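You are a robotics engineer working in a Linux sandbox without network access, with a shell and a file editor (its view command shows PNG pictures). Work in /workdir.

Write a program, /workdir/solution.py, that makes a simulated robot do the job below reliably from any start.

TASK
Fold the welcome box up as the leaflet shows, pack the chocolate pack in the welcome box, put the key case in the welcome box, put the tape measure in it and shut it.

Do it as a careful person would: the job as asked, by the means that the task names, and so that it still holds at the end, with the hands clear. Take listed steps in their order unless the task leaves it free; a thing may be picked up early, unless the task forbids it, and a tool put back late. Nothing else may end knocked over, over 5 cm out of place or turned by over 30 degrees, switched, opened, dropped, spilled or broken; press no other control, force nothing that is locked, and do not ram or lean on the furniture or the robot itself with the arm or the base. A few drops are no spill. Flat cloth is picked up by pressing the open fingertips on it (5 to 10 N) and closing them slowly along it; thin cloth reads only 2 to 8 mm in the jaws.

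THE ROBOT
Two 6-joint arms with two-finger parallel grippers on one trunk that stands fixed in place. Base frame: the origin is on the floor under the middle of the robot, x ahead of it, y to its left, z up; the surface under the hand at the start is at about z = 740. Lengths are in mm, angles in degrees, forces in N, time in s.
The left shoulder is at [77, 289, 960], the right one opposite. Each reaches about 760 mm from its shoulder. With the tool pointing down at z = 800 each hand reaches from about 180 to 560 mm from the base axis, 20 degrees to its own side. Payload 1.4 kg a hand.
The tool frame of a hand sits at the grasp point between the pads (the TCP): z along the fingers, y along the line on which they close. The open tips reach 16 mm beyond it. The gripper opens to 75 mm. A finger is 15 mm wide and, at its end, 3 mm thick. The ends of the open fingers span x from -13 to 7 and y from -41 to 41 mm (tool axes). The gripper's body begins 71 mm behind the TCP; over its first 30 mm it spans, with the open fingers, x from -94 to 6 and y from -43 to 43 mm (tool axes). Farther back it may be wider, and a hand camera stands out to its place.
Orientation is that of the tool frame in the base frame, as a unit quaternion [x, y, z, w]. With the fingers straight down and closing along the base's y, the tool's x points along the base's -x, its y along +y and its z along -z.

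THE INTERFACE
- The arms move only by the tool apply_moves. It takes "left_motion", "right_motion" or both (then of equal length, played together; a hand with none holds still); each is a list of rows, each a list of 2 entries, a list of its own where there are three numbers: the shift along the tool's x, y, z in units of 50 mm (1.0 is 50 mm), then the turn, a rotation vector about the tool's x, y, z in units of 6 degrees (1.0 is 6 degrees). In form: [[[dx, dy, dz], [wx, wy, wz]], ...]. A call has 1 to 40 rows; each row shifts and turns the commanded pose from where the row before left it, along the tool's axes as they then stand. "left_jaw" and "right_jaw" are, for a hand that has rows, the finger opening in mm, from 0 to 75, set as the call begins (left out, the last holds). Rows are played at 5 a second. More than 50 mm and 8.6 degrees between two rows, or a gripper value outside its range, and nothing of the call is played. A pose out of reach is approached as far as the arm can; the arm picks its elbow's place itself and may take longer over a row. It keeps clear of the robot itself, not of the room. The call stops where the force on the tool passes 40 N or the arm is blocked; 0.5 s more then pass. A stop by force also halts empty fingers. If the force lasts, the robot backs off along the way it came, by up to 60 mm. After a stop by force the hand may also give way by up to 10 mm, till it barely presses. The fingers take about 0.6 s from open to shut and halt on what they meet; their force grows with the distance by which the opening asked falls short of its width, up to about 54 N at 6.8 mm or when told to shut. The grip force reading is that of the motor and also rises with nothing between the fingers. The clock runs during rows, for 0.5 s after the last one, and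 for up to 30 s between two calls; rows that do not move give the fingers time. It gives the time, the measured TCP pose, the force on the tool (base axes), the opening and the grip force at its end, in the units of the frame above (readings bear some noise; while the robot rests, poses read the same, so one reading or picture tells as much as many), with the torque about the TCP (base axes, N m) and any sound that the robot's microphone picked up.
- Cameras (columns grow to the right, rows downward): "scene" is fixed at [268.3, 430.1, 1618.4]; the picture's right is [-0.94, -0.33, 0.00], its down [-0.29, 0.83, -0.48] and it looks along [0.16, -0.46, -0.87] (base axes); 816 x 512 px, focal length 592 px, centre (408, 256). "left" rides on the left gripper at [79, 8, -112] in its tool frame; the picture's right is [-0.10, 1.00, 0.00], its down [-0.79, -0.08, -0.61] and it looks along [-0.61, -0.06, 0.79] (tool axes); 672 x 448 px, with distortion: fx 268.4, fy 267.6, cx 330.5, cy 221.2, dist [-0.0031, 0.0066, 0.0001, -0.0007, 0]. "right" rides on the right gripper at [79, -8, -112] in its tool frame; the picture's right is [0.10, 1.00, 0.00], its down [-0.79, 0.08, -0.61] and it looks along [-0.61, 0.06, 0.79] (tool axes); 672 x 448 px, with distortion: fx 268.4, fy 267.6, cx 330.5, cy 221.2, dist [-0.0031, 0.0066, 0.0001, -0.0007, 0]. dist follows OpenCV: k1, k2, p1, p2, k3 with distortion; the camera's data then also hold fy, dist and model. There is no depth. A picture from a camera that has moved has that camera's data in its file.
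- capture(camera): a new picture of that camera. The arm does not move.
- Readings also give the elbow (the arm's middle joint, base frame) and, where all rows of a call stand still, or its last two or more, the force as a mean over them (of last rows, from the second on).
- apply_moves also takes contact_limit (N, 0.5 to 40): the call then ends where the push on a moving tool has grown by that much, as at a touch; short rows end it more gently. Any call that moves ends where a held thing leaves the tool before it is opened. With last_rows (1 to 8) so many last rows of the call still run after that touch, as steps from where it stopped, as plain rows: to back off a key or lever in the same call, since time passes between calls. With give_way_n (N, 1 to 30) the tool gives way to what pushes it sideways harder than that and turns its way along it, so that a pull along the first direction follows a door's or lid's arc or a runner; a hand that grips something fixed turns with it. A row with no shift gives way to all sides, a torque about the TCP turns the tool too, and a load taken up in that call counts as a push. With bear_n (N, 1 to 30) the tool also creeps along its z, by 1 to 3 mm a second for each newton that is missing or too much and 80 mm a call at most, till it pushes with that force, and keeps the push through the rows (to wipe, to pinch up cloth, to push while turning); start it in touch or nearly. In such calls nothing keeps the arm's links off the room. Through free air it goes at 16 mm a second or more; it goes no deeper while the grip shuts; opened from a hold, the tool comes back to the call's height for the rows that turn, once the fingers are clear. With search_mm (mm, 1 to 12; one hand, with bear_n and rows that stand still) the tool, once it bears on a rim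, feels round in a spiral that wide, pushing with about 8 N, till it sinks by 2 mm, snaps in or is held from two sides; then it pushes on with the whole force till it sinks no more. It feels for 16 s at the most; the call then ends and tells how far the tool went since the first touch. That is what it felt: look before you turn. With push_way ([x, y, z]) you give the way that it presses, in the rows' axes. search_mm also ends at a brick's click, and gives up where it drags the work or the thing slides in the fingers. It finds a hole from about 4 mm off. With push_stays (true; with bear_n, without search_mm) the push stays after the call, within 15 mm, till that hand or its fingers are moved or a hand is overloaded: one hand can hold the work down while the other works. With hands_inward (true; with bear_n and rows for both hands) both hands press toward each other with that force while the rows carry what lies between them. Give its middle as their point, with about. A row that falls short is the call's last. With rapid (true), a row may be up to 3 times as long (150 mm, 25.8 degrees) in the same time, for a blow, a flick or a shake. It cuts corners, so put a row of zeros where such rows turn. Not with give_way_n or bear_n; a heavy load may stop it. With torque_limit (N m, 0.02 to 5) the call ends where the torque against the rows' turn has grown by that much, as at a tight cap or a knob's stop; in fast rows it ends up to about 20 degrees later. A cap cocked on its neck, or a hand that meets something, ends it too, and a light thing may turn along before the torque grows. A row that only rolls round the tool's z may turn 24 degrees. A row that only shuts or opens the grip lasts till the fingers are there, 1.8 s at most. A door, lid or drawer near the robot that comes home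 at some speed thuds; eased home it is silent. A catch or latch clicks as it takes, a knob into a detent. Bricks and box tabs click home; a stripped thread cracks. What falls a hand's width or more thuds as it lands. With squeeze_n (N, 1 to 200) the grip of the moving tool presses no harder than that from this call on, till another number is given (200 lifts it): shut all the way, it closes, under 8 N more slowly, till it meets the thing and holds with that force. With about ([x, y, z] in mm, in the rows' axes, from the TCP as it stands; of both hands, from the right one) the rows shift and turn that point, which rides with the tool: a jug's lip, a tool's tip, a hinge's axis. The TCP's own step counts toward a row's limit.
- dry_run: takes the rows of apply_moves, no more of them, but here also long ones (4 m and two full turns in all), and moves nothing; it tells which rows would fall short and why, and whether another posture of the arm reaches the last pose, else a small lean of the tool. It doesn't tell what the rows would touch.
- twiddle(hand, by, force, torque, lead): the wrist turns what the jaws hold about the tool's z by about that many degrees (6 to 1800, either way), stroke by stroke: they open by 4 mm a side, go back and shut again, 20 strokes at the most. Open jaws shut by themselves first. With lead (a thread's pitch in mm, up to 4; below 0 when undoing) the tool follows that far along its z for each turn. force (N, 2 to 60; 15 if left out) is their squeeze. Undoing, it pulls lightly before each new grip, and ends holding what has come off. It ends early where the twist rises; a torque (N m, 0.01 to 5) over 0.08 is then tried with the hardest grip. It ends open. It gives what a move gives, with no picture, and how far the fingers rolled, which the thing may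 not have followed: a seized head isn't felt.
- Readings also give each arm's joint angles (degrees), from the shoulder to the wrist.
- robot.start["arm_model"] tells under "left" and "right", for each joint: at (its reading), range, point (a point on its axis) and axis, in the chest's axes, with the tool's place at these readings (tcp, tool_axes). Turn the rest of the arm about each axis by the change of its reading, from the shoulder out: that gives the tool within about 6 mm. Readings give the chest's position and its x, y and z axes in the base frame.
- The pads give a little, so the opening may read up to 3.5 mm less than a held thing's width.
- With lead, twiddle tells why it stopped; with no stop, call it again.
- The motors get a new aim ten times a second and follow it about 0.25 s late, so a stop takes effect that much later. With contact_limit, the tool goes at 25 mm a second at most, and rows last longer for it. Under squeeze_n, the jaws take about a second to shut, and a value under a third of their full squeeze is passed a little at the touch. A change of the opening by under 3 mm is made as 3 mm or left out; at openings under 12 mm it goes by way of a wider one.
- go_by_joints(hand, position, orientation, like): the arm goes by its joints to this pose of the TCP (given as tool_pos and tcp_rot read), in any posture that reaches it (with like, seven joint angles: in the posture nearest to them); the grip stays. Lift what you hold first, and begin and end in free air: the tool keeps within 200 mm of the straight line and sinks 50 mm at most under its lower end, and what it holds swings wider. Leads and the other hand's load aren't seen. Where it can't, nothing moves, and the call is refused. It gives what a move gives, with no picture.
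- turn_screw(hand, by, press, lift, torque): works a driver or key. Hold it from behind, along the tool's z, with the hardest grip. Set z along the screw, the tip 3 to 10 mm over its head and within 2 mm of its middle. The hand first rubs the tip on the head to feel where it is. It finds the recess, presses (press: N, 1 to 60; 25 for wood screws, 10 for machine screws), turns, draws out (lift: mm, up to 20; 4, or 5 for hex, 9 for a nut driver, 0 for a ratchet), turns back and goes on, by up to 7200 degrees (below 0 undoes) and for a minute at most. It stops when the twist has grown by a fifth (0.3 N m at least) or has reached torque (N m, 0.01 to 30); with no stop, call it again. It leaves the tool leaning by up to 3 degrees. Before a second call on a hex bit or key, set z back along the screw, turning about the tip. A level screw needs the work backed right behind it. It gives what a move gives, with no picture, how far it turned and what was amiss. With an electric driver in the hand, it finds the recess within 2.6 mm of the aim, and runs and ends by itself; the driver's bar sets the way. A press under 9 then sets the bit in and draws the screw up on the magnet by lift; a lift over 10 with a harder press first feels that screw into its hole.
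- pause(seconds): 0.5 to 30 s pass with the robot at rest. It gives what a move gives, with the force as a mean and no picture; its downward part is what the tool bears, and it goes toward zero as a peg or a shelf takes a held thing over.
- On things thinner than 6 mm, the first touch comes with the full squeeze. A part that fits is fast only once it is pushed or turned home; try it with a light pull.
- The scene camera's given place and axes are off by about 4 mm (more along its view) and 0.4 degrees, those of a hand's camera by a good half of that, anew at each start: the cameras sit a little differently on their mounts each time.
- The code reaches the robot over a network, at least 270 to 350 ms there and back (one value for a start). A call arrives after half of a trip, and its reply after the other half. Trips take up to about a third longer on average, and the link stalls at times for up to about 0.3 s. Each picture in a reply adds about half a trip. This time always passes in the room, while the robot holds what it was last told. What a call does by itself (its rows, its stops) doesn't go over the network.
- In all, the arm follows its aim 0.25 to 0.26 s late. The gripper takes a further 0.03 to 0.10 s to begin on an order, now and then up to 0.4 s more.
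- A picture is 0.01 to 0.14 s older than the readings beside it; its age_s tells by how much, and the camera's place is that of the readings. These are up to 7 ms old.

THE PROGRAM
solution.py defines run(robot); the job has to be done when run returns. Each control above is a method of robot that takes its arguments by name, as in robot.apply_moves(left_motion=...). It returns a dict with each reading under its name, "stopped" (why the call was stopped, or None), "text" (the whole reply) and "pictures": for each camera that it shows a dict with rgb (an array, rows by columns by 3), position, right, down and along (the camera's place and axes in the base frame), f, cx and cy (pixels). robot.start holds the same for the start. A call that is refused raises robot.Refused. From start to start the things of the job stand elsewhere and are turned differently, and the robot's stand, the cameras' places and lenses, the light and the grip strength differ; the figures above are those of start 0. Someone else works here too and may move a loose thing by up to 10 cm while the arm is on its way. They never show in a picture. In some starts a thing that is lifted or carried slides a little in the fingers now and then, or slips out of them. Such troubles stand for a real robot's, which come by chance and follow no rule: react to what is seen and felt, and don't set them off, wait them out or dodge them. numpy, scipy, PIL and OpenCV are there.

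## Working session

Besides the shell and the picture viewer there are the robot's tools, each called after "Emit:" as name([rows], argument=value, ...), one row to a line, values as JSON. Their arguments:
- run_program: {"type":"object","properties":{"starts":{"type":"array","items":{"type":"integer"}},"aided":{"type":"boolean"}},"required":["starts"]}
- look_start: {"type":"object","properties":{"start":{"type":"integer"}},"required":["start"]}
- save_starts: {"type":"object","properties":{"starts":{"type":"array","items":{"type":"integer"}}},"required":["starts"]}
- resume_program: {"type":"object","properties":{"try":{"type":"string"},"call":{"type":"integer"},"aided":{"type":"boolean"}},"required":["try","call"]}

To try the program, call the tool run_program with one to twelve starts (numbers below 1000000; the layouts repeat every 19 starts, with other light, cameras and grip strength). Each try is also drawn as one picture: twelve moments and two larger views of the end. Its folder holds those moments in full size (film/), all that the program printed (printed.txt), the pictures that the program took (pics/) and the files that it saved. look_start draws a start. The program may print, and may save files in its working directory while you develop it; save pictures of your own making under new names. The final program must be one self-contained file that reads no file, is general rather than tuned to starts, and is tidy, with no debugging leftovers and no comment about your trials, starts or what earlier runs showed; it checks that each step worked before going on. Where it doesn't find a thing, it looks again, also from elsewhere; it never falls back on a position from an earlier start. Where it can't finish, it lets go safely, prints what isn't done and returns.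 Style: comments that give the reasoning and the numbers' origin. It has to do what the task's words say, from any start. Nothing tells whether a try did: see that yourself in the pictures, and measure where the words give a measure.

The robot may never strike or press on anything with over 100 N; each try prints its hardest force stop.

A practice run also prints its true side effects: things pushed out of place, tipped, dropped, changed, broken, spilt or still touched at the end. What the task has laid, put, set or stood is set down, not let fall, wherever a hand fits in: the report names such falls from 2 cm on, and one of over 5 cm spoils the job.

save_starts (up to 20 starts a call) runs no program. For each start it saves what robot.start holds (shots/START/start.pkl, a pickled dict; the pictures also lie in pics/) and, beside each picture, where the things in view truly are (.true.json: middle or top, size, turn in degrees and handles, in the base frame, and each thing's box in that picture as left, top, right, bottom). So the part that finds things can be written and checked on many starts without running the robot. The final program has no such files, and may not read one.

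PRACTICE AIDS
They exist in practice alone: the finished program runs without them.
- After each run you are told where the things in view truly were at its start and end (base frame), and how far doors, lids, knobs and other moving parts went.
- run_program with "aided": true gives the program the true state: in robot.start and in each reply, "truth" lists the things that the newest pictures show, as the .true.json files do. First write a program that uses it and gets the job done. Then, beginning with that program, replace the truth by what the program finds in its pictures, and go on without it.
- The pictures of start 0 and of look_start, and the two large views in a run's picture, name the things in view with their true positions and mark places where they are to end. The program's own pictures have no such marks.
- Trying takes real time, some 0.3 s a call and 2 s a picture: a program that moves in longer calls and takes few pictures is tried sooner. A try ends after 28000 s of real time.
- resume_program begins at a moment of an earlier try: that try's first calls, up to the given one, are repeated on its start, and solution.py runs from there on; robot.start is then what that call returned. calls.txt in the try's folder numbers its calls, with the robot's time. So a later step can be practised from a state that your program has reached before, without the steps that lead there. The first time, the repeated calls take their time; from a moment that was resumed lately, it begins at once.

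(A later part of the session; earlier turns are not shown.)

```bash
cd /workdir; cat dev/p/50_rig.py dev/p/55_frames.py dev/p/60_survey.py
```

```text
# ---------------------------------------------------------------- moving the hands by their true poses

ROW_TIME = 0.2


def tip_at(point, rotation, on_tool=TIP):
    """The tool pose that puts a point of the tool on `point`."""
    return pose(np.asarray(point, float) - rotation @ on_tool, rotation)


class Rig:
    """Both arms and the cameras. Poses are true ones; the hidden errors and the joints' friction are made up for."""

    def __init__(self, robot):
        self.robot, self.reply = robot, robot.start
        axes = Rotation.from_matrix(np.array(self.reply["chest axes"]).T).as_matrix()
        self.arms = {h: Arm(self.reply["arm_model"][h], pose(self.reply["chest position"], axes)) for h in HANDS}
        self.belief = Belief()
        self.camera = dict(CAMERA_MOUNT)
        self.wanted, self.lead, self.command, self.goal, self.push = {}, {}, {}, {}, {}
        self.clicks, self.astray, self.holder = 0, True, None
        self.locked = dict.fromkeys(HANDS, 0)           # clicks heard from each side wall's tabs
        self.seen = dict.fromkeys(CREASES, 0.0)         # the creases' angles as last seen
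        self.angles = dict(self.seen)                   # and as the steps since then should have left them
        self.regain()

    def errors(self, hand, mean=None):
        return (self.belief.mean if mean is None else mean)[Belief.PART[hand]]

    def read_pose(self, hand):
        return pose(self.reply[hand + "_tool_pos"], Rotation.from_quat(self.reply[hand + "_tcp_rot"]).as_matrix())

    def joints(self, hand, read=None):
        """Motor angles, from the tool's pose because that reads finer than the angles do."""
        listed = np.array(self.reply[hand + "_joint angles"])[JOINTS]
        return self.arms[hand].inverse(self.read_pose(hand) if read is None else read, listed)[0]

    def where(self, hand):
        return self.arms[hand].true_pose(self.joints(hand), self.errors(hand))

    def force(self, hand):
        return np.array(self.reply[hand + "_force"], float)

    def width(self, hand):
        return self.reply[hand + "_grip_width"]

    def take_over(self, hand):
        """Rows are steps from the commanded pose, which no reading tells: set it to where the hand is."""
        try:
            self.reply = self.robot.go_by_joints(hand=hand, position=list(self.reply[hand + "_tool_pos"]),
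                                                 orientation=list(self.reply[hand + "_tcp_rot"]),
                                                 like=list(self.reply[hand + "_joint angles"]))
        except self.robot.Refused:
            pass
        self.rest(hand)

    def rest(self, hand):
        self.command[hand], self.wanted[hand] = self.read_pose(hand), self.joints(hand)
        self.lead[hand], self.goal[hand], self.push[hand] = np.zeros(6), self.where(hand), np.zeros(3)

    def tip(self, hand):
        return carry(self.where(hand), TIP)

    def load(self, hand):
        """The force that the fingertips put on what they touch, from how far the joints lag their command."""
        q = self.joints(hand)
        lag = self.arms[hand].inverse(self.command[hand], q)[0] - q - self.lead[hand]
        return np.linalg.lstsq(self.arms[hand].giving(q) / JOINT_LAG[:, None], lag / JOINT_LAG, rcond=None)[0]

    def firmer(self, hand):
        """The push that would have kept the fingertips on their goal against what they meet now."""
        q = self.joints(hand)
        T, points, axes = self.arms[hand].forward(q)
        soft = np.cross(axes, carry(T, TIP) - points).T @ np.radians(self.arms[hand].giving(q))
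        return self.push[hand] + np.linalg.solve(soft, carry(self.goal[hand], TIP) - self.tip(hand))

    def reach(self, hand, poses):
        """The least distance of any joint from its stop over these poses (degrees; below 0: out of reach)."""
        q, least = self.wanted[hand], np.inf
        for T in poses:
            q, room = self.arms[hand].aim(T, q, self.errors(hand))
            least = min(least, room)
            if room < 0:
                break
        return least

    def eased(self, hand, T, room=6.0):
        """The pose with its tips swung away from the shoulder just far enough to keep every joint `room` from its stop."""
        tip = carry(T, TIP)
        axis = unit(np.cross(tip - self.arms[hand].points[0], UP))
        for angle in range(0, 61, 4):
            swung = tip_at(tip, turn(angle * axis) @ T[:3, :3])
            if self.posture(hand, swung)[1] > room:
                return swung
        return T

    def posture(self, hand, T):
        """Motor angles for a pose, found from the rest posture turned toward it, and their distance from the stops."""
        arm = self.arms[hand]
        was, now = arm.tool[:3, 3] - arm.points[0], T[:3, 3] - arm.points[0]
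        q = arm.zero + [np.degrees(np.arctan2(np.cross(was, now) @ arm.axes[0], was[:2] @ now[:2])), 20, -10, -30, 0, 0]
        seed, _, axes = arm.forward(q)
        roll = turn_of(T[:3, :3] @ seed[:3, :3].T) @ axes[5]
        return arm.aim(T, q + [0, 0, 0, 0, 0, roll], self.errors(hand))

    def way(self, hand, T, start=None):
        """Poses up to T with the tips on a straight line and the wrist's joints turning evenly, clear of their stops."""
        start = self.goal[hand] if start is None else start
        first, last = self.posture(hand, start)[0], self.posture(hand, T)[0]
        poses = []
        for t in np.linspace(0, 1, 7)[1:-1]:
            even = self.arms[hand].true_pose(first + t * (last - first), self.errors(hand))
            straight = tip_at((1 - t) * carry(start, TIP) + t * carry(T, TIP), even[:3, :3])
            poses.append(self.eased(hand, straight, 3))
        return poses + [T]

    def _aim(self, hand, q):
        """The pose to command for motor angles q: they need a lead for the joints' friction and for the push."""
        arm = self.arms[hand]
        self.wanted[hand] = q
        return arm.forward(q + self.lead[hand] + arm.giving(q) @ self.push[hand])[0]

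    def _play(self, aims, jaws, holding=False, **options):
        """Play lists of commanded poses. A stop by force, or by the loss of what a hand is `holding`, is a snag."""
        count = max(len(a) for a in aims.values())
        moving, stops = {*aims, *jaws}, 0
        aims = {h: aims.get(h, [self.command[h]] * count) for h in HANDS}
        done = 0
        while done < count:
            rows, ends = {h: [] for h in HANDS}, []
            while done + len(ends) < count and len(rows["left"]) < 32:
                starts, goals = dict(self.command), {h: aims[h][done + len(ends)] for h in HANDS}
                gaps = np.array([gap(starts[h], goals[h]) for h in HANDS])
                # A row may shift by 50 mm and turn by 8.6 degrees.
                parts = int(max(np.linalg.norm(gaps[:, :3], axis=1).max() / 45, np.linalg.norm(gaps[:, 3:], axis=1).max() / 8)) + 1
                for hand in HANDS:
                    for part in range(parts):
                        T = between(starts[hand], goals[hand], (part + 1) / parts)
                        step, self.command[hand] = gap(self.command[hand], T), T
                        rows[hand].append([(step[:3] / 50).tolist(), (step[3:] / 6).tolist()])
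                ends.append(len(rows["left"]))
            self.hear(self.robot.apply_moves(**{h + "_motion": rows[h] for h in moving},
                                             **{h + "_jaw": float(w) for h, w in jaws.items()}, **options))
            stopped = self.reply["stopped"]
            if not stopped and "out of reach" in self.reply["text"]:
                stopped = "an arm fell short of its pose"
            if not stopped:
                done += len(ends)
                continue
            # Any stop sets both commands to the measured poses. Card that slides between the fingers is taken for
            # a thing lost; that is no reason to end the move.
            self.astray, stops = True, stops + 1
            row = re.search(r"row (\d+)", stopped)
            if "left the tool" not in stopped or holding or stops > 6:
                for hand in HANDS:
                    self.rest(hand)
                raise Snag(stopped)
            self.command, moving = {h: self.read_pose(h) for h in HANDS}, set(HANDS)
            done += min(np.searchsorted(ends, int(row.group(1))), len(ends) - 1) if row else len(ends) - 1

    def hear(self, reply):
        self.reply = reply
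        self.clicks += str(reply.get("heard")).count("click")

    def wait(self, seconds):
        self.hear(self.robot.pause(seconds=seconds))

    def regain(self):
        """With both hands in free air, make the commanded poses known again after a stop."""
        if self.astray:
            for hand in HANDS:
                self.take_over(hand)
            self.astray = False

    def move(self, paths, speed=120.0, jaws=None, wait=0, push=None, **options):
        """Take each hand through its poses (lists of equal length, passed together) at `speed` mm/s.

        `push` gives the force that a hand's tips are to exert, for the last pose or for each; it lasts until it is changed."""
        jaws, push = jaws or {}, push or {}
        paths = {h: [self.goal[h]] + (list(p) if isinstance(p, list) else [p]) for h, p in paths.items()}
        legs = max([len(p) for p in paths.values()], default=2 if push else 0)
        braced = self.holder and OTHER[self.holder] in push and self.holder not in push
        paths.update({h: [self.goal[h]] * legs for h in (HANDS if braced else push) if h not in paths})
        forces = {}
        for hand in paths:
            asked = np.array(push.get(hand, self.push[hand]), float)
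            forces[hand] = np.linspace(self.push[hand], asked, legs) if asked.ndim == 1 else np.vstack([self.push[hand], asked])
        if braced:
            # The hand that holds the box down takes half of the other's level push; the table's friction takes the rest.
            forces[self.holder][1:, :2] = -0.5 * forces[OTHER[self.holder]][1:, :2]
        dense = {h: [] for h in paths}
        for leg in range(1, legs):
            gaps = np.array([gap(p[leg - 1], p[leg]) for p in paths.values()])
            shift, angle = np.linalg.norm(gaps[:, :3], axis=1).max(), np.linalg.norm(gaps[:, 3:], axis=1).max()
            rise = max(np.linalg.norm(f[leg] - f[leg - 1]) for f in forces.values())
            # A turn counts as 3 mm a degree. A row may turn 8.6 degrees at most, and each newton turns it by up to 1.5.
            count = int(np.ceil(max(max(shift, 3 * angle) / (speed * ROW_TIME), (angle + 1.5 * rise) / 6.5, 1e-6)))
            for hand, path in paths.items():
                f = forces[hand]
                dense[hand] += [(between(path[leg - 1], path[leg], t), f[leg - 1] + t * (f[leg] - f[leg - 1]))
                                for t in np.arange(1, count + 1) / count]
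        angles = {}
        for hand, stations in dense.items():
            q, angles[hand] = self.wanted[hand], []
            for T, _ in stations:
                q, room = self.arms[hand].aim(T, q, self.errors(hand))
                if room < 0.5:
                    raise Snag(f"the {hand} hand cannot reach {np.round(T[:3, 3])} (joints {np.round(q)})")
                angles[hand].append(q)
        aims = {}
        for hand, qs in angles.items():
            aims[hand] = []
            for q, (_, force) in zip(qs, dense[hand]):
                self.lead[hand] = np.clip(self.lead[hand] + 3 * (q - self.wanted[hand]), -JOINT_LAG, JOINT_LAG)
                self.push[hand] = force
                aims[hand].append(self._aim(hand, q))
            self.goal[hand] = paths[hand][-1]
        aims = {h: aims.get(h) or [self.command[h]] for h in {*aims, *jaws}}
        count = max(len(a) for a in aims.values()) + wait
        self._play({h: (a + a[-1:] * count)[:count] for h, a in aims.items()}, jaws, **options)

    def travel(self, stops, speed=180.0, **options):
        """Take the hands through free air by way of their stops."""
        paths = {}
        for hand, poses in stops.items():
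            poses = poses if isinstance(poses, list) else [poses]
            paths[hand] = [T for start, end in zip([self.goal[hand]] + poses, poses) for T in self.way(hand, end, start)]
        count = max(len(p) for p in paths.values())
        self.move({h: (p + p[-1:] * count)[:count] for h, p in paths.items()}, speed, **options)

    def hold_down(self, hand, T, newtons):
        """Set shut fingertips on the box's floor at T, from just above, and keep them pressed there."""
        self.move({hand: T}, 40)
        self.move({}, push={hand: -newtons * UP})
        self.holder = hand

    def let_up(self):
        hand, self.holder = self.holder, None
        self.move({}, push={hand: np.zeros(3)})

    def settle(self, *hands, within=0.8):
        """Nudge free hands until the readings put them on their goals."""
        for _ in range(3):
            off = [h for h in hands if np.linalg.norm(gap(self.goal[h], self.where(h))[:3]) > within]
            if not off:
                return
            aims = {}
            for hand in off:
                q = self.arms[hand].aim(self.goal[hand], self.wanted[hand], self.errors(hand))[0]
                miss, lead = q - self.joints(hand), self.lead[hand]
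                # A joint that must turn back first has to cross its friction band.
                back = (miss * lead < 0) & (abs(miss) > 0.08)
                self.lead[hand] = np.clip(np.where(back, 0.7 * np.sign(miss) * JOINT_LAG, lead + 0.8 * miss), -1.5, 1.5)
                aims[hand] = [self._aim(hand, q)]
            self._play(aims, {})

    def look(self, name):
        return Picture(name, self.robot.capture(camera=name)["pictures"][name])

    def viewpoint(self, picture):
        """A function from the filter's state to the true pose of the camera that took a picture."""
        if picture.name == "scene":
            return lambda mean: picture.given @ small(mean[Belief.PART["scene"]])
        hand, arm = picture.name, self.arms[picture.name]
        q = self.joints(hand, picture.given @ inv(CAMERA_MOUNT[hand]))
        weight = arm.weight(q)
        return lambda mean: arm.true_pose(q, self.errors(hand, mean), weight) @ self.camera[hand]

    def sight_blank(self, picture, panels=PANELS):
        """Learn from the edges of panels that lie flat. Gives the number of edge points that fit."""
        camera = self.viewpoint(picture)
        T, H = self.belief.linear(lambda mean: inv(self.belief.box(mean)) @ camera(mean), [picture.name, "box"])
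        # Play in the joints shifts a hand's camera by about 0.7 mm and 0.15 degrees from picture to picture.
        play = [0.01] * 6 if picture.name == "scene" else [0.7] * 3 + [0.15] * 3
        prior = H @ self.belief.cov @ H.T + np.diag(play) ** 2
        change, cov, count = fit_flat_edges(picture, T, prior, *edge_points(panels)[:2])
        if count >= 25:
            self.belief.learn(H, prior, change, cov)
        self.last_fit = change
        return count


# ---------------------------------------------------------------- poses tied to the box

def place_of(B):
    return np.array([B[0, 3], B[1, 3], np.degrees(np.arctan2(B[1, 0], B[0, 0]))])


def box_at(place):
    return pose([place[0], place[1], TABLE], turn([0, 0, place[2]]))


def sided(hand, point, yaw=0.0, pitch=0.0, elevation=90.0):
    """The tips at `point`. The figures are those for the left hand; for the right one they are mirrored."""
    side = SIDE[hand]
    return tip_at([point[0], side * point[1], point[2]], attitude(side * yaw, pitch, side * (elevation - 90)))


def inbox(rig, hand, *figures):
    return rig.belief.box() @ sided(hand, *figures)


def box_vector(rig, hand, vector):
    return rig.belief.box()[:3, :3] @ (np.asarray(vector, float) * [1, SIDE[hand], 1])


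def lid_frame(lid, back=90.0):
    """In the box's frame: the origin on the lid's crease, z along the lid and x out of its outer face."""
    return pose([HALF_DEPTH, 0, CARD / 2], turn([0, 90 - back, 0])) @ pose([0, 0, WALL], turn([0, -lid, 0]))


def on_front(rig, hand, front, height=50.0):
    """The jaws astride the front wall. The hand leans to its own side, which keeps its wrist off the tuck flap."""
    return rig.belief.box() @ pose([-HALF_DEPTH, 0, CARD / 2], turn([0, front - 90, 0])) @ sided(hand, (0, 52, height), -90, 50)


def on_wing(rig, hand, wing, lid, back=90.0, radius=20.0, along=45.0):
    """The jaws astride a wing, `radius` from its crease. The wrist cannot turn back far enough to lie along a flat one."""
    point = (-radius * sind(wing), 92.5 + radius * cosd(wing), along)
    return rig.belief.box() @ lid_frame(lid, back) @ sided(hand, point, max(wing, 24) - 90, 58)


def lookout(rig, hand, variant=0):
    """Where a hand waits between steps: clear of the box in any state, its camera seeing the box between the fingers."""
    figures = [((-70, 235, 240), -60, 36), ((-30, 280, 270), -80, 36), ((-90, 200, 290), -45, 25)][variant]
    return pose(rig.belief.box()[:3, 3]) @ sided(hand, *figures)


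def fit_box(rig, pictures):
    """Learn the box's place and the angles of its creases from pictures. Tells whether they showed it."""
    fixed, covered = [], []
    for hand in HANDS:
        if rig.locked[hand] >= 2:
            covered += [f"{hand} {panel}" for panel in ("front ear", "back ear", "inner")]
            fixed += covered + [f"{hand} outer", f"{hand} top", "front", "back"]
    rig.angles.update(dict.fromkeys(fixed, 89.6))
    if min(rig.locked.values()) < 2 <= max(rig.locked.values()):
        rig.angles.update(front=88, back=88)
    part = Belief.PART["box"]
    views = [View(p, rig.viewpoint(p)(rig.belief.mean), rig.camera.get(p.name)) for p in pictures]
    fit = BoxFit(views, rig.belief.mean[part], rig.angles, np.sqrt(np.diag(rig.belief.cov)[part]) + 2, fixed, covered)
    fit.solve({**rig.seen, **{name: rig.angles[name] for name in fixed}})
    rig.fit = fit  # dev
    if fit.share < 0.6:
        return False
    rig.belief.box_seen(fit.state[:3], fit.cov[:3, :3])
    rig.angles.update(fit.angles(fit.state))
    rig.seen = dict(rig.angles)
    return True


def inspect(rig):
    """Look at the box from both sides, and from elsewhere if need be. Gives the pictures."""
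    for variant in range(3):
        rig.travel({hand: lookout(rig, hand, variant) for hand in HANDS}, jaws=dict.fromkeys(HANDS, 75), squeeze_n=200, wait=1)
        rig.regain()
        pictures = [rig.look(name) for name in HANDS + ("scene",) * (variant > 0)]
        if fit_box(rig, pictures):
            state(rig, 'inspected', [])  # dev
            return pictures
    raise GiveUp("finding the box again")


def back_off(rig):
    """After a snag: stop pushing, let go, and draw each hand back along its fingers till it is above the box."""
    rig.holder = None
    rig.move({}, push=dict.fromkeys(HANDS, np.zeros(3)))
    rig.move({}, jaws={h: min(75, rig.width(h) + 14) for h in HANDS}, wait=3, squeeze_n=200)
    for hand in HANDS:
        T = rig.goal[hand]
        if np.linalg.norm(gap(T, lookout(rig, hand))[:3]) > 40:
            rise = max(TABLE + 250 - T[2, 3], 0)
            drawn = [T @ pose([0, 0, -d]) for d in (25, 50, 75)]
            above = [pose(t * max(rise + 75 * T[2, 2], 0) * UP) @ drawn[-1] for t in (0.3, 0.6, 1)]
            rig.move({hand: [rig.eased(hand, P, 4) for P in drawn + above]}, 100)


# ---------------------------------------------------------------- finding the blank and calibrating on it

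PARK = {h: tip_at([270, 400 * SIDE[h], 930], attitude(-20 * SIDE[h])) for h in HANDS}


def view_of(target, rotation, height):
    """The tool pose from which the hand's camera sees `target` above the fingers, the tips `height` over the table."""
    line = rotation @ unit([-0.33, 0, 0.95])
    lens = rotation @ (np.array([79.0, 0, -112]) - TIP)
    rise = TABLE + height + lens[2] - target[2]
    return tip_at(np.asarray(target) + line * rise / line[2] - lens, rotation)


def calibrate(rig, hand):
    """Picture the blank from postures like those of the work, to learn this arm's hidden errors."""
    side = SIDE[hand]
    views = [((30, 20), 170, -45, 0, 0), ((20, 60), 110, -10, 0, -30), ((0, 60), 90, -95, 5, 0), ((-40, -40), 80, -60, 10, 25),
             ((60, -60), 90, -40, 25, -20), ((80, 80), 70, -20, 25, 0), ((-30, 130), 60, -70, -10, -15), ((0, 130), 70, 15, 5, -40)]
    for number, ((u, v), height, yaw, pitch, roll) in enumerate(views):
        target = carry(rig.belief.box(), [u, side * v, 0])
        for extra in (0, 10, 20, 30):
            T = view_of(target, attitude(side * yaw, pitch + extra, side * roll), height)
            if rig.reach(hand, [between(rig.goal[hand], T, t) for t in (0.3, 0.6, 1)]) > 5:
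                break
        else:
            continue
        rig.move({hand: T}, 160, jaws={hand: 0 if number else 75}, wait=2)
        picture = rig.look(hand)
        if number == 0:
            shift = fit_fingers(picture)
            log(hand, 'camera shift', shift)
            if shift is not None:
                rig.camera[hand] = pose(shift) @ CAMERA_MOUNT[hand]
        count = rig.sight_blank(picture)
        log(hand, number, extra, count, rig.last_fit, rig.belief.mean[-3:])
    rig.move({hand: PARK[hand]}, 180)


def survey(rig):
    rig.move(dict(PARK), 180)
    picture = rig.look("scene")
    place, worth = find_blank(picture, picture.given)
    rig.belief.box_moved(0, 0, place)
    log(place, worth, rig.sight_blank(picture), rig.belief.mean[-3:])
    for hand in HANDS:
        calibrate(rig, hand)
```

```bash
cd /workdir; cat dev/p/70_slide.py dev/p/75_across.py
```

```text
# ---------------------------------------------------------------- sliding the blank about

def resting(point, rotation, opening=0.0):
    """The tool pose whose lowest fingertip corner is at the height of `point`, the tips' middle right above it."""
    T = tip_at(point, rotation)
    T[2, 3] += 5.5 * abs(rotation[2, 0]) + (3 + opening / 2) * abs(rotation[2, 1])
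    return T


def needed_pitch(hand, point):
    """Straight down, a hand reaches 480 mm from its shoulder; leaning gains 4 mm a degree. This keeps 50 mm in hand."""
    return max(0.0, (np.hypot(point[0] - 60, point[1] - 300 * SIDE[hand]) - 430) / 4)


def swing_places(start, goal):
    """The blank's way from one place to another. It turns before it goes farther out, to keep its lid off the leaflet."""
    return [start + [t * t, t, t] * (goal - start) for t in np.linspace(0, 1, 13)]


def swing_blank(rig, goal):
    """Turn and shift the flat blank between two fingertips that stand in opposite corners of its outline."""
    start = place_of(rig.belief.box())
    way = np.sign(goal[2])
    near = "left" if way > 0 else "right"

    def through(*stations):
        paths = {hand: [] for hand in HANDS}
        for place, inward, height in stations:
            for hand in HANDS:
                corner = np.array([way * (65.0 - 0.4 * inward), 159.0 - inward, 0]) * SIDE[hand]
                point = carry(box_at(place), corner + [0, 0, height])
                paths[hand].append(resting(point, attitude(-60 * way if hand == near else 0, needed_pitch(hand, point))))
        return paths

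    rig.travel(through((start, -14, 50)), jaws=dict.fromkeys(HANDS, 0))
    rig.move(through((start, -14, 8)))
    rig.settle(*HANDS)
    # The card is 2.7 mm thick, so the tips must stay right on the table: 3 N hold them there.
    rig.move(through((start, -14, 0), (start, 8, 0)), 40, push=dict.fromkeys(HANDS, [-3 * UP] * 2))
    state(rig, 'in')  # dev
    rig.move(through(*[(place, 8, 0) for place in swing_places(start, goal)[1:]]), 90)
    line = rig.tip("left") - rig.tip("right")
    place = np.r_[(rig.tip("left") + rig.tip("right"))[:2] / 2,
                  np.degrees(np.arctan2(line[1], line[0]) - np.arctan2(159, way * 65))]
    rig.belief.box_moved(4, 2, place)
    state(rig, 'there')  # dev
    rig.move(through((place, -10, 2), (place, -10, 70)), 100, push=dict.fromkeys(HANDS, np.zeros((2, 3))))


def shift_box(rig, goal):
    """Slide the box toward `goal` by its front wall, as far as a wrist can turn in one go."""
    start, front = place_of(rig.belief.box()), rig.angles["front"]

    def grip(hand, yaw, share, rise=0.0):
        # The fingers lie along the wall, 18 mm below its top and beside the notch in its middle.
        B = box_at(start + share * (goal - start))
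        point = [-HALF_DEPTH - (50 + rise) * cosd(front), 30 * SIDE[hand], (50 + rise) * sind(front)]
        return B @ tip_at(point, turn([0, front - 90, 0]) @ attitude(yaw, 12 * (yaw * SIDE[hand] < 0)))

    def span(hand, yaw):
        rooms = [rig.posture(hand, grip(hand, yaw, share, rise))[1] for share in np.linspace(0, 1, 11) for rise in (0, 45)]
        return np.sum(np.minimum.accumulate(rooms)[1::2] > 6) - 1

    hands = HANDS if abs(start[2]) < 25 else ["left" if start[2] < 0 else "right"]
    hand, yaw = max([(h, y * SIDE[h]) for h in hands for y in (-90, 90)], key=lambda choice: span(*choice))
    share = span(hand, yaw) / 10
    if share <= 0:
        raise Snag("the front wall is out of reach")
    rig.travel({hand: [grip(hand, yaw, 0, 60)]}, jaws={hand: 44})
    rig.move({hand: grip(hand, yaw, 0)}, 100)
    rig.move({}, jaws={hand: 0}, wait=3)
    state(rig, 'pinch %.1f' % rig.width(hand), [hand])  # dev
    if rig.width(hand) < 1:
        raise Snag("the fingers missed the front wall")
    rig.move({hand: [grip(hand, yaw, t * share) for t in np.linspace(0, 1, 7)[1:]]}, 120)
    rig.belief.box_moved(5, 4, start + share * (goal - start))
    rig.move({}, jaws={hand: 30}, wait=2)
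    rig.move({hand: rig.eased(hand, grip(hand, yaw, share, 60))})


# ---------------------------------------------------------------- folding about a crease that lies on the table

PINCH = 22.0     # how far the fingers reach over a flap's end to hold it


class Across:
    """The upright plane across a crease. w runs outward on the side of `hand`, z up; the jaws close within the plane."""

    def __init__(self, rig, hand, outward, along=0.0):
        box = rig.belief.box()
        self.hand, self.side = hand, SIDE[hand]
        self.out = box[:3, :3] @ np.array([*outward, 0.0])
        self.origin = box[:3, 3] + along * np.cross(self.out, UP) * self.side
        self.yaw = np.degrees(np.arctan2(self.out[1], self.out[0])) - 90 * self.side

    def at(self, w, z, elevation, pitch=0.0, outer=0.0):
        """The hand comes in from outside at `elevation`; the point `outer` mm toward its outer finger is at (w, z)."""
        return tip_at(self.origin + self.force(w, z), attitude(self.yaw, pitch, self.side * (elevation - 90)),
                      TIP + [0, self.side * outer, 0])

    def force(self, w, z):
        return w * self.out + z * UP

    def polar(self, hinge, radius, angle, elevation, pitch=0.0):
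        return self.at(hinge + radius * cosd(angle), CARD / 2 + radius * sind(angle), elevation, pitch)

    def arc(self, hinge, stations, moment, pitch=0.0, pull=0.0, behind=4.0):
        """Poses and pushes that swing a panel through stations of (angle, radius, elevation), the tips `behind` it."""
        poses, pushes = [], []
        for first, last in zip(stations, stations[1:]):
            count = int(np.ceil(max(abs(last[0] - first[0]) / 8, abs(last[1] - first[1]) / 40, 1)))
            for angle, radius, elevation in np.linspace(first, last, count + 1)[1:]:
                c, s = cosd(angle), sind(angle)
                poses.append(self.at(hinge + radius * c + behind * s, CARD / 2 + radius * s - behind * c, elevation, pitch))
                press = moment * min(1, angle / 18) / radius
                pushes.append(self.force(pull * c - press * s, pull * s + press * c))
        return poses, pushes


def lift_edge(rig, plane, hinge, length, thrust, top):
    """Bend a flat flap up by `top` degrees, so that it keeps a gap for a finger.

    One finger stands on the table and thrusts against the flap's cut edge; friction then lifts the edge with it."""
    hand, half = plane.hand, 17.0
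    edge = hinge + length

    def on_edge(angle):
        return plane.at(hinge + (length - angle / 10) * cosd(angle), length * sind(angle), 82 - angle / 2, 0, half)

    def push(angle):
        lift = 300 / length * min(1, angle / 16)      # an unbroken crease takes about 300 N mm
        return plane.force(-thrust * cosd(angle) - lift * sind(angle), lift * cosd(angle) - thrust * sind(angle))

    rig.travel({hand: plane.at(edge + 14, 50, 84, 0, half)}, jaws={hand: 2 * half})
    rig.move({hand: plane.at(edge + 12, 8, 84, 0, half)})
    rig.settle(hand)
    rig.move({hand: [plane.at(edge + 8, -1, 82, 0, half), plane.at(edge - 3, -1, 82, 0, half)]}, 30)
    rig.move({hand: on_edge(0)}, push={hand: plane.force(-thrust, -0.5)})
    state(rig, 'thrust', [hand])  # dev
    angles = np.linspace(0, top, 7)[1:]
    rig.move({hand: [on_edge(a) for a in angles]}, 60, push={hand: [push(a) for a in angles]})
    state(rig, 'lifted', [hand])  # dev
    rig.wait(3)
    rig.move({hand: plane.at(edge + 20, length * sind(top), 60, 6, half)}, 100, push={hand: np.zeros(3)})
    state(rig, 'let go', [hand])  # dev


def pinch_edge(rig, plane, hinge, length):
    """Scoop up a flap whose edge stands off the table; gives the angle at which it is held."""
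    hand, half, edge = plane.hand, 27.0, hinge + length
    rig.travel({hand: plane.at(edge + 24, 25, 45, 12, half + 3)}, 140, jaws={hand: 2 * half})
    rig.move({hand: [plane.at(edge + 14, 2, 40, 12, half + 3), plane.at(edge - 14, 2, 38, 12, half + 3),
                     plane.at(edge - 16, 12, 35, 12, half + 3)]}, 70)
    state(rig, 'under', [hand])  # dev
    angle = np.degrees(np.arcsin(33 / (length - PINCH)))
    rig.move({hand: plane.polar(hinge, length - PINCH, angle, 33, 12)}, 40, jaws={hand: 0}, wait=4)
    return angle


def take_flap(rig, plane, hinge, length, last, thrust, top):
    """Pinch the free end of the row of panels that ends with `last`. Gives its radius and angle about the hinge."""
    hand = plane.hand
    outward = rig.belief.box()[:3, :3].T @ plane.out
    P = panel_poses(rig.angles)[last]
    end, along = carry(P, (hinge + length - PINCH) * outward + CARD / 2 * UP), P[:3, :3] @ outward
    radius = np.hypot(end @ outward - hinge, end[2])
    angle = np.degrees(np.arctan2(end[2], end @ outward - hinge))
    if end[2] > 36:
        slope = max(33, np.degrees(np.arctan2(along[2], along @ outward)))
        T = plane.polar(hinge, radius, angle, min(slope, 85), 12)
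        rig.travel({hand: rig.eased(hand, T @ pose([0, 0, -60]))}, jaws={hand: 64})
        rig.move({hand: T}, 80)
        rig.move({}, jaws={hand: 0}, wait=4)
    else:
        radius = length - PINCH
        for attempt in range(3):
            if attempt or end[2] < 12:
                lift_edge(rig, plane, hinge, length, thrust + attempt, top + 3 * attempt)
            angle = pinch_edge(rig, plane, hinge, length)
            state(rig, 'pinch %.1f' % rig.width(hand), [hand])  # dev
            if rig.width(hand) > 1:
                break
    if rig.width(hand) < 1:
        raise Snag("the fingers missed the flap")
    return radius, angle


def swing_flap(rig, plane, hinge, radius, angles, moment=0.0):
    """Swing a pinched flap through these angles. The hand lies along it, but no flatter than the table lets it."""
    stations = [(a, radius, np.interp(a, [10, 35, 60, 88, 100], [33, 37, 58, 82, 88])) for a in angles]
    poses, pushes = plane.arc(hinge, stations, moment, 12, 3 * (moment > 0), 0)
    rig.move({plane.hand: poses}, 120, push={plane.hand: pushes})
```

```bash
cd /workdir; cat dev/p/80_walls.py
```

```text
# ---------------------------------------------------------------- the walls

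# Folded card keeps about 0.58 of the greatest angle at which it was held, once it has been held for three times its
# creep time of 4 s. So a wall that is to stand upright has to be bent almost flat and kept there.
SET_TIME = 12.0


def crosswise(rig):
    """The planes across the back and the front crease while the box stands turned, each worked by the hand on its side."""
    behind = "left" if place_of(rig.belief.box())[2] > 0 else "right"
    return Across(rig, behind, (1, 0)), Across(rig, OTHER[behind], (-1, 0), -24)


def overbend(rig, plane, stations, moment, pitch):
    """Push the front or back wall over with shut fingertips, let it take its set and ease it back."""
    hand = plane.hand
    poses, pushes = plane.arc(HALF_DEPTH, stations, moment, pitch)
    rig.move({hand: poses}, 100, push={hand: pushes})
    state(rig, 'over')  # dev
    # From 135 degrees on the ears' roots wedge against the side flaps; another 4 N take the wall to about 145.
    rig.move({}, push={hand: pushes[-1] + 4 * unit(pushes[-1])})
    state(rig, 'firmer')  # dev
    rig.wait(SET_TIME)
    state(rig, 'held')  # dev
    poses, pushes = plane.arc(HALF_DEPTH, [stations[-1], (120, 55, 42), (66, 55, 30)], 0, pitch)
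    rig.move({hand: poses}, 120, push={hand: pushes})


def fold_back(rig):
    """Fold the back wall up: first by the lid's far end, then right over with the fingertips."""
    back, front = crosswise(rig)
    far, near = back.hand, front.hand
    holder = Across(rig, near, (-1, 0))
    rig.travel({near: holder.at(14, 60, 45)}, jaws={near: 0})
    rig.move({near: holder.at(14, 12, 45)})
    rig.hold_down(near, holder.at(14, 1, 45, outer=3), 20)
    if rig.angles["back"] < 38:
        radius, angle = take_flap(rig, back, HALF_DEPTH, WALL + LID + TUCK, "tuck", 8, 29)
        rig.angles["back"] = 48
        swing_flap(rig, back, HALF_DEPTH, radius, [angle, 35, 60, 88, 96], 340)
        state(rig, 'swung')  # dev
        rig.wait(7)
        swing_flap(rig, back, HALF_DEPTH, radius, [96, 88, 60, 56])
        rig.move({}, jaws={far: 30}, wait=2)
        rig.move({far: back.polar(HALF_DEPTH, radius + 55, 54, 54, 12)})
    begin = max(30, rig.angles["back"] - 20)
    rig.travel({far: [back.at(315, 150, 42, 10), back.at(270, 55, 28, 10)]}, jaws={far: 0})
    rig.move({far: back.arc(HALF_DEPTH, [(begin - 1, 55, 28), (begin, 55, 28)], 0, 10)[0]}, 140)
    state(rig, 'behind')  # dev
    rig.angles.update(back=85, lid=-3)
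    stations = [(55, 55, 28), (80, 55, 32), (100, 55, 42), (135, 55, 52), (158, 53, 58)]
    overbend(rig, back, [(begin, 55, 28)] + [s for s in stations if s[0] > begin], 340, 10)
    rig.let_up()
    rig.move({far: [back.at(170, 70, 34, 10), back.at(240, 130, 50, 10)], near: [holder.at(30, 25, 45), holder.at(120, 120, 55)]}, 160)
    rig.belief.box_moved(5, 3)


def fold_front(rig):
    """Fold the front wall up. It is too short to be lifted by its edge, so the blank is tipped back by its lid first."""
    back, front = crosswise(rig)
    far, near = back.hand, front.hand
    holder = Across(rig, far, (1, 0), -24)
    rig.travel({near: [front.at(165, 50, 32), front.at(150, 5, 30)]}, jaws={near: 0})
    if rig.angles["front"] < 20:
        radius, angle = take_flap(rig, back, HALF_DEPTH, WALL + LID + TUCK, "tuck", 8, 29)
        swing_flap(rig, back, HALF_DEPTH, radius, [angle, angle - 28])
        state(rig, 'tipped')  # dev
        begin = 14
        rig.move({near: front.at(114, 4, 30)}, 80)
        swing_flap(rig, back, HALF_DEPTH, radius, [angle - 28, angle - 4])
        rig.move({}, jaws={far: 30}, wait=2)
        rig.move({far: rig.eased(far, back.polar(HALF_DEPTH, radius + 50, angle - 4, angle - 4, 12))})
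        state(rig, 'let go')  # dev
    else:
        begin = rig.angles["front"] - 12
        rig.move({near: front.arc(HALF_DEPTH, [(begin - 1, 55, 30), (begin, 55, 30)], 0)[0]}, 80)
        rig.travel({far: rig.eased(far, holder.at(170, 275, 70, 10))})
    inward = [rig.eased(far, T) for T in (holder.at(25, 275, 80, 10), holder.at(10, 140, 86, 5))] + [holder.at(14, 12, 84, 5)]
    rig.move({far: inward}, 160, jaws={far: 0})
    rig.hold_down(far, holder.at(16, 1, 83, 5), 22)
    state(rig, 'hold')  # dev
    rig.angles["front"] = 85
    stations = [(40, 55, 30), (75, 55, 32), (100, 55, 40), (158, 55, 42)]
    overbend(rig, front, [(begin, 55, 30)] + [s for s in stations if s[0] > begin], 240, 0)
    rig.let_up()
    rig.move({near: [front.at(135, 60, 40), front.at(170, 120, 65)]}, 160)
    rig.move({far: inward[::-1] + [rig.eased(far, holder.at(200, 275, 75, 10))]}, 160)
    rig.belief.box_moved(4, 2)


def fold_ears(rig, hand):
    """Fold in the ears on one side that stand out, while the other hand holds the floor down."""
    other = OTHER[hand]

    def holder(v, z):
        return rig.belief.box() @ pose([5, 0, z], turn([0, -12, 0])) @ sided(other, (0, v, 0), -90, 20)

    def behind_ear(wall, angle, pitch, elevation, radius=38.0):
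        """The tips 5 mm behind the ear, low on it so that the hand passes under the lid's wing; and the push there."""
        P = panel_poses({wall: rig.angles[wall], f"left {wall} ear": angle})[f"left {wall} ear"]
        up = HALF_DEPTH + np.interp(angle, [90, 130], [18, 13])
        point = carry(P, [up if wall == "back" else -up, 100 + radius, CARD / 2 - 5])
        return inbox(rig, hand, point, 0, pitch, elevation), (box_vector(rig, hand, 2.2 * P[:3, 2]) - 0.5 * UP) * (angle > 0)

    rig.travel({other: holder(25, 110)}, jaws={other: 0})
    rig.move({other: holder(25, 12)}, 140)
    rig.hold_down(other, holder(25, 3), 18)
    rig.travel({hand: inbox(rig, hand, (0, 225, 70), 0, 5, 45)}, jaws={hand: 0})
    for wall, way in (("back", 1), ("front", -1)):
        name = f"{hand} {wall} ear"
        if rig.angles[name] >= EAR_IN:
            continue
        angles = [min(rig.angles[name], 0) - 22, -10, 10, 30, 50, 70, 90, 110, 130, 150 if way > 0 else 143]
        # Behind the back ear the hand has to lean forward as it comes round, to stay off the back wall.
        leans = [(np.interp(a, [30, 90, 150], [0, 20, 32]), np.interp(a, [30, 150], [38, 32])) if way > 0 else (0, 42) for a in angles]
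        poses, pushes = zip(*[behind_ear(wall, a, *lean) for a, lean in zip(angles, leans)])
        behind = abs(carry(inv(rig.belief.box()) @ poses[0], TIP)[0]) + 12
        rig.move({hand: [inbox(rig, hand, (85 * way, 205, 45), 0, 0, 40), inbox(rig, hand, (behind * way, 172, 22), 0, 0, 40), poses[0]]}, 160)
        rig.angles[name] = 92
        rig.move({hand: list(poses[1:])}, 120, push={hand: pushes[1:]})
        state(rig, 'ear', [hand])  # dev
        rig.wait(8)
        path = [*poses[-2:4:-1], behind_ear(wall, 60, *leans[5], 70)[0], inbox(rig, hand, (0, 205, 55), 0, 8, 42)]
        rig.move({hand: path}, 160, push={hand: np.zeros((len(path), 3))})
    rig.let_up()
    rig.move({other: [holder(25, 20), holder(25, 120)]}, 160)
    rig.move({hand: inbox(rig, hand, (-20, 230, 120), -20, 10, 65)}, 160)
    rig.belief.box_moved(4, 2)


def square_walls(rig, hand):
    """Folding the ears leaves both walls leaning out, and the ears then stand too high for the side walls to roll over.

    One hand sets the front wall upright and keeps it so; the other brings the back wall forward by the lid's wing."""
    other = OTHER[hand]
    front, back, lid = (rig.angles[name] for name in ("front", "back", "lid"))
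    wing = rig.angles[hand + " wing"] + 8
    rig.travel({other: on_front(rig, other, front, 110), hand: on_wing(rig, hand, wing, lid, back, 90, 70)}, jaws={other: 36, hand: 50})
    rig.move({other: on_front(rig, other, front), hand: on_wing(rig, hand, wing, lid, back)}, 80)
    rig.move({}, jaws=dict.fromkeys(HANDS, 0), wait=4)
    state(rig, 'pinch %.1f %.1f' % (rig.width('left'), rig.width('right')))  # dev
    if min(rig.width(h) for h in HANDS) < 1:
        raise Snag("the fingers missed the front wall or the wing")
    rig.angles.update(front=85, back=85, lid=lid + 2)
    rig.move({other: on_front(rig, other, 91)}, 60, push={other: -5 * UP})
    rig.move({hand: [on_wing(rig, hand, wing, *angles) for angles in np.linspace([lid, back], [lid + 5, 93], 4)[1:]]}, 80)
    state(rig, 'upright')  # dev
    rig.wait(2)
    rig.move({other: on_front(rig, other, 87), hand: on_wing(rig, hand, wing, lid + 3, 87)}, 60, push={other: np.zeros(3)})
    rig.move({}, jaws=dict.fromkeys(HANDS, 30), wait=2)
    rig.move({other: on_front(rig, other, 87, 110), hand: on_wing(rig, hand, wing, lid + 3, 87, 90, 70)})
    rig.belief.box_moved(4, 2)


def rolled(rig, hand):
    return rig.angles[hand + " top"] + rig.angles[hand + " inner"]


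def roll_side(rig, hand):
    """Fold the outer side wall up and roll its inner wall over the ears."""
    plane = Across(rig, hand, (0, SIDE[hand]), -4)

    def behind_inner(outer, roll, opening=70.0, off=3.0):
        """The inner finger just behind the inner wall, which is rolled by `roll` from the outer one; and the wall's normal.

        The hand leans more and more to the front, to stay off the lid's wing and the other hand."""
        P = panel_poses({"left outer": outer, "left top": roll / 2, "left inner": roll / 2})["left inner"]
        point = carry(P, [0, 227, CARD / 2 - off])
        elevation = np.interp(outer + roll, [50, 70, 100, 145, 175, 205, 220], [36, 38, 49, 55, 73, 88, 90])
        pitch = np.interp(outer + roll, [50, 145, 210, 240], [22, 30, 37, 44])
        return plane.at(*point[1:], elevation, pitch, -opening / 2), plane.force(*P[1:3, 2])

    outer, roll = rig.angles[hand + " outer"], rolled(rig, hand)
    if outer < 35 and roll < 45:
        radius, angle = take_flap(rig, plane, HALF_WIDTH, SIDE_FLAP, hand + " inner", 7, 18)
        rig.angles[hand + " outer"], outer, roll = 47, 47, 6
        swing_flap(rig, plane, HALF_WIDTH, radius, [angle, 35, 60, 88], 200)
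        state(rig, 'swung', [hand])  # dev
        rig.wait(5)
        swing_flap(rig, plane, HALF_WIDTH, radius, [88, 60, 56])
        rig.move({}, jaws={hand: 30}, wait=1)
        rig.move({hand: plane.polar(HALF_WIDTH, 170, 56, 56, 12)})
    rig.angles.update({hand + " outer": 52, hand + " top": 45, hand + " inner": 40})
    if roll < 45:
        # The inner finger raises the flap and rolls it over.
        entry = behind_inner(outer - 7, roll)[0]
        rig.travel({hand: rig.eased(hand, entry @ pose([0, 0, -55]))}, jaws={hand: 70})
        rig.move({hand: entry})
        state(rig, 'behind', [hand])  # dev
        for stations, force in ((((55, 12), (68, 18), (80, 22), (87, 30)), 1.5), (((86, 45), (86, 60), (86, 75)), 3)):
            poses, normals = zip(*[behind_inner(max(o, outer), max(r, roll + 5)) for o, r in stations])
            rig.move({hand: list(poses)}, 80, push={hand: force * np.array(normals)})
            state(rig, 'roll', [hand])  # dev
    else:
        # A flap that has sprung back half rolled would only roll further, so the outer finger raises it.
        poses = [plane.at(HALF_WIDTH + 55 * cosd(a) + 3 * sind(a), 55 * sind(a), 34, 22, 35) for a in np.linspace(outer - 14, 90, 6)]
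        rig.travel({hand: rig.eased(hand, poses[0] @ pose([0, 0, -55]))}, jaws={hand: 70})
        rig.move({hand: poses}, 80, push={hand: plane.force(-2.5, 0)})
        state(rig, 'raised', [hand])  # dev
    # The outer finger ends up behind the outer wall and keeps it upright.
    for roll, opening in ((90, 60), (105, 57), (120, 53), (135, 45), (150, 35)):
        rig.move({hand: behind_inner(89, roll, opening)[0]}, 60, jaws={hand: opening}, push={hand: plane.force(-1, -2.5)})
        state(rig, 'roll %d' % roll, [hand])  # dev
        if rig.tip(hand)[2] > carry(rig.goal[hand], TIP)[2] + 12:
            raise Snag("the inner wall is caught on an ear")
    rig.angles.update({hand + " outer": 90, hand + " top": 86, hand + " inner": 94})


def floor_holder(rig, hand, z):
    """Shut fingertips over the floor at the hand's own end of the box, leaning to the front, away from the lid."""
    return inbox(rig, hand, (-5, 57, z), 0, 25, 82)


def fold_side(rig, hand):
    """Roll one side wall over and lock it, while the other hand holds the floor down."""
    other = OTHER[hand]
    if min(rig.angles["front"], rig.angles["back"]) < 82 and not any(rig.locked.values()):
        # The wing that is pinched stays a little bent, so it had better be the far one, unless this flap is in the way.
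        square_walls(rig, other if rig.angles[hand + " outer"] < 20 else hand)
        inspect(rig)
    rig.travel({other: floor_holder(rig, other, 110)}, jaws={other: 0})
    rig.move({other: floor_holder(rig, other, 15)}, 140)
    rig.hold_down(other, floor_holder(rig, other, 5), 18)
    if rolled(rig, hand) < 150:
        roll_side(rig, hand)
    else:
        rig.travel({hand: astride(rig, hand, 94, 105)}, jaws={hand: 40})
        rig.move({hand: astride(rig, hand, 92, 36)}, 80)
    lock_side(rig, hand)
    rig.let_up()
    rig.move({other: [floor_holder(rig, other, z) for z in (30, 120)]}, 140)
    rig.belief.box_moved(4, 2)


def astride(rig, hand, v, z):
    """The jaws astride the side wall and leaning along it, so that their slanted part can press on its top."""
    return inbox(rig, hand, (28, v, z), 0, 45)


def lock_side(rig, hand):
    """Seat the inner wall's two tabs in the floor. A light squeeze on the doubled wall lines them up with their slots;
    they drop in as the fingers let go again while the hand still bears on the wall's top."""
    clicks = rig.clicks
    rig.move({hand: astride(rig, hand, 92, 28)}, 60, jaws={hand: 28}, push={hand: np.zeros(3), OTHER[hand]: -8 * UP})
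    for v, opening in ((95, 22), (98, 17)):
        rig.move({hand: astride(rig, hand, v, 26)}, 60, jaws={hand: opening}, wait=1)
    for newtons in (7, 10, 14, 18):
        rig.move({hand: astride(rig, hand, 99, 21)}, push={hand: -newtons * UP})
        rig.move({}, jaws={hand: 0}, squeeze_n=5, wait=5)
        state(rig, 'squeezed %.1f' % rig.width(hand), [hand])  # dev
        rig.move({}, jaws={hand: 15}, wait=2)
        if rig.clicks >= clicks + 2:
            break
    rig.move({}, jaws={hand: 24}, push={hand: -18 * UP}, squeeze_n=200, wait=1)
    state(rig, 'pressed', [hand])  # dev
    rig.locked[hand] += rig.clicks - clicks
    rig.move({}, push={hand: np.zeros(3)})
    rig.move({hand: [astride(rig, hand, 100, 45), inbox(rig, hand, (10, 105, 110), 0, 30)]}, 100)
```

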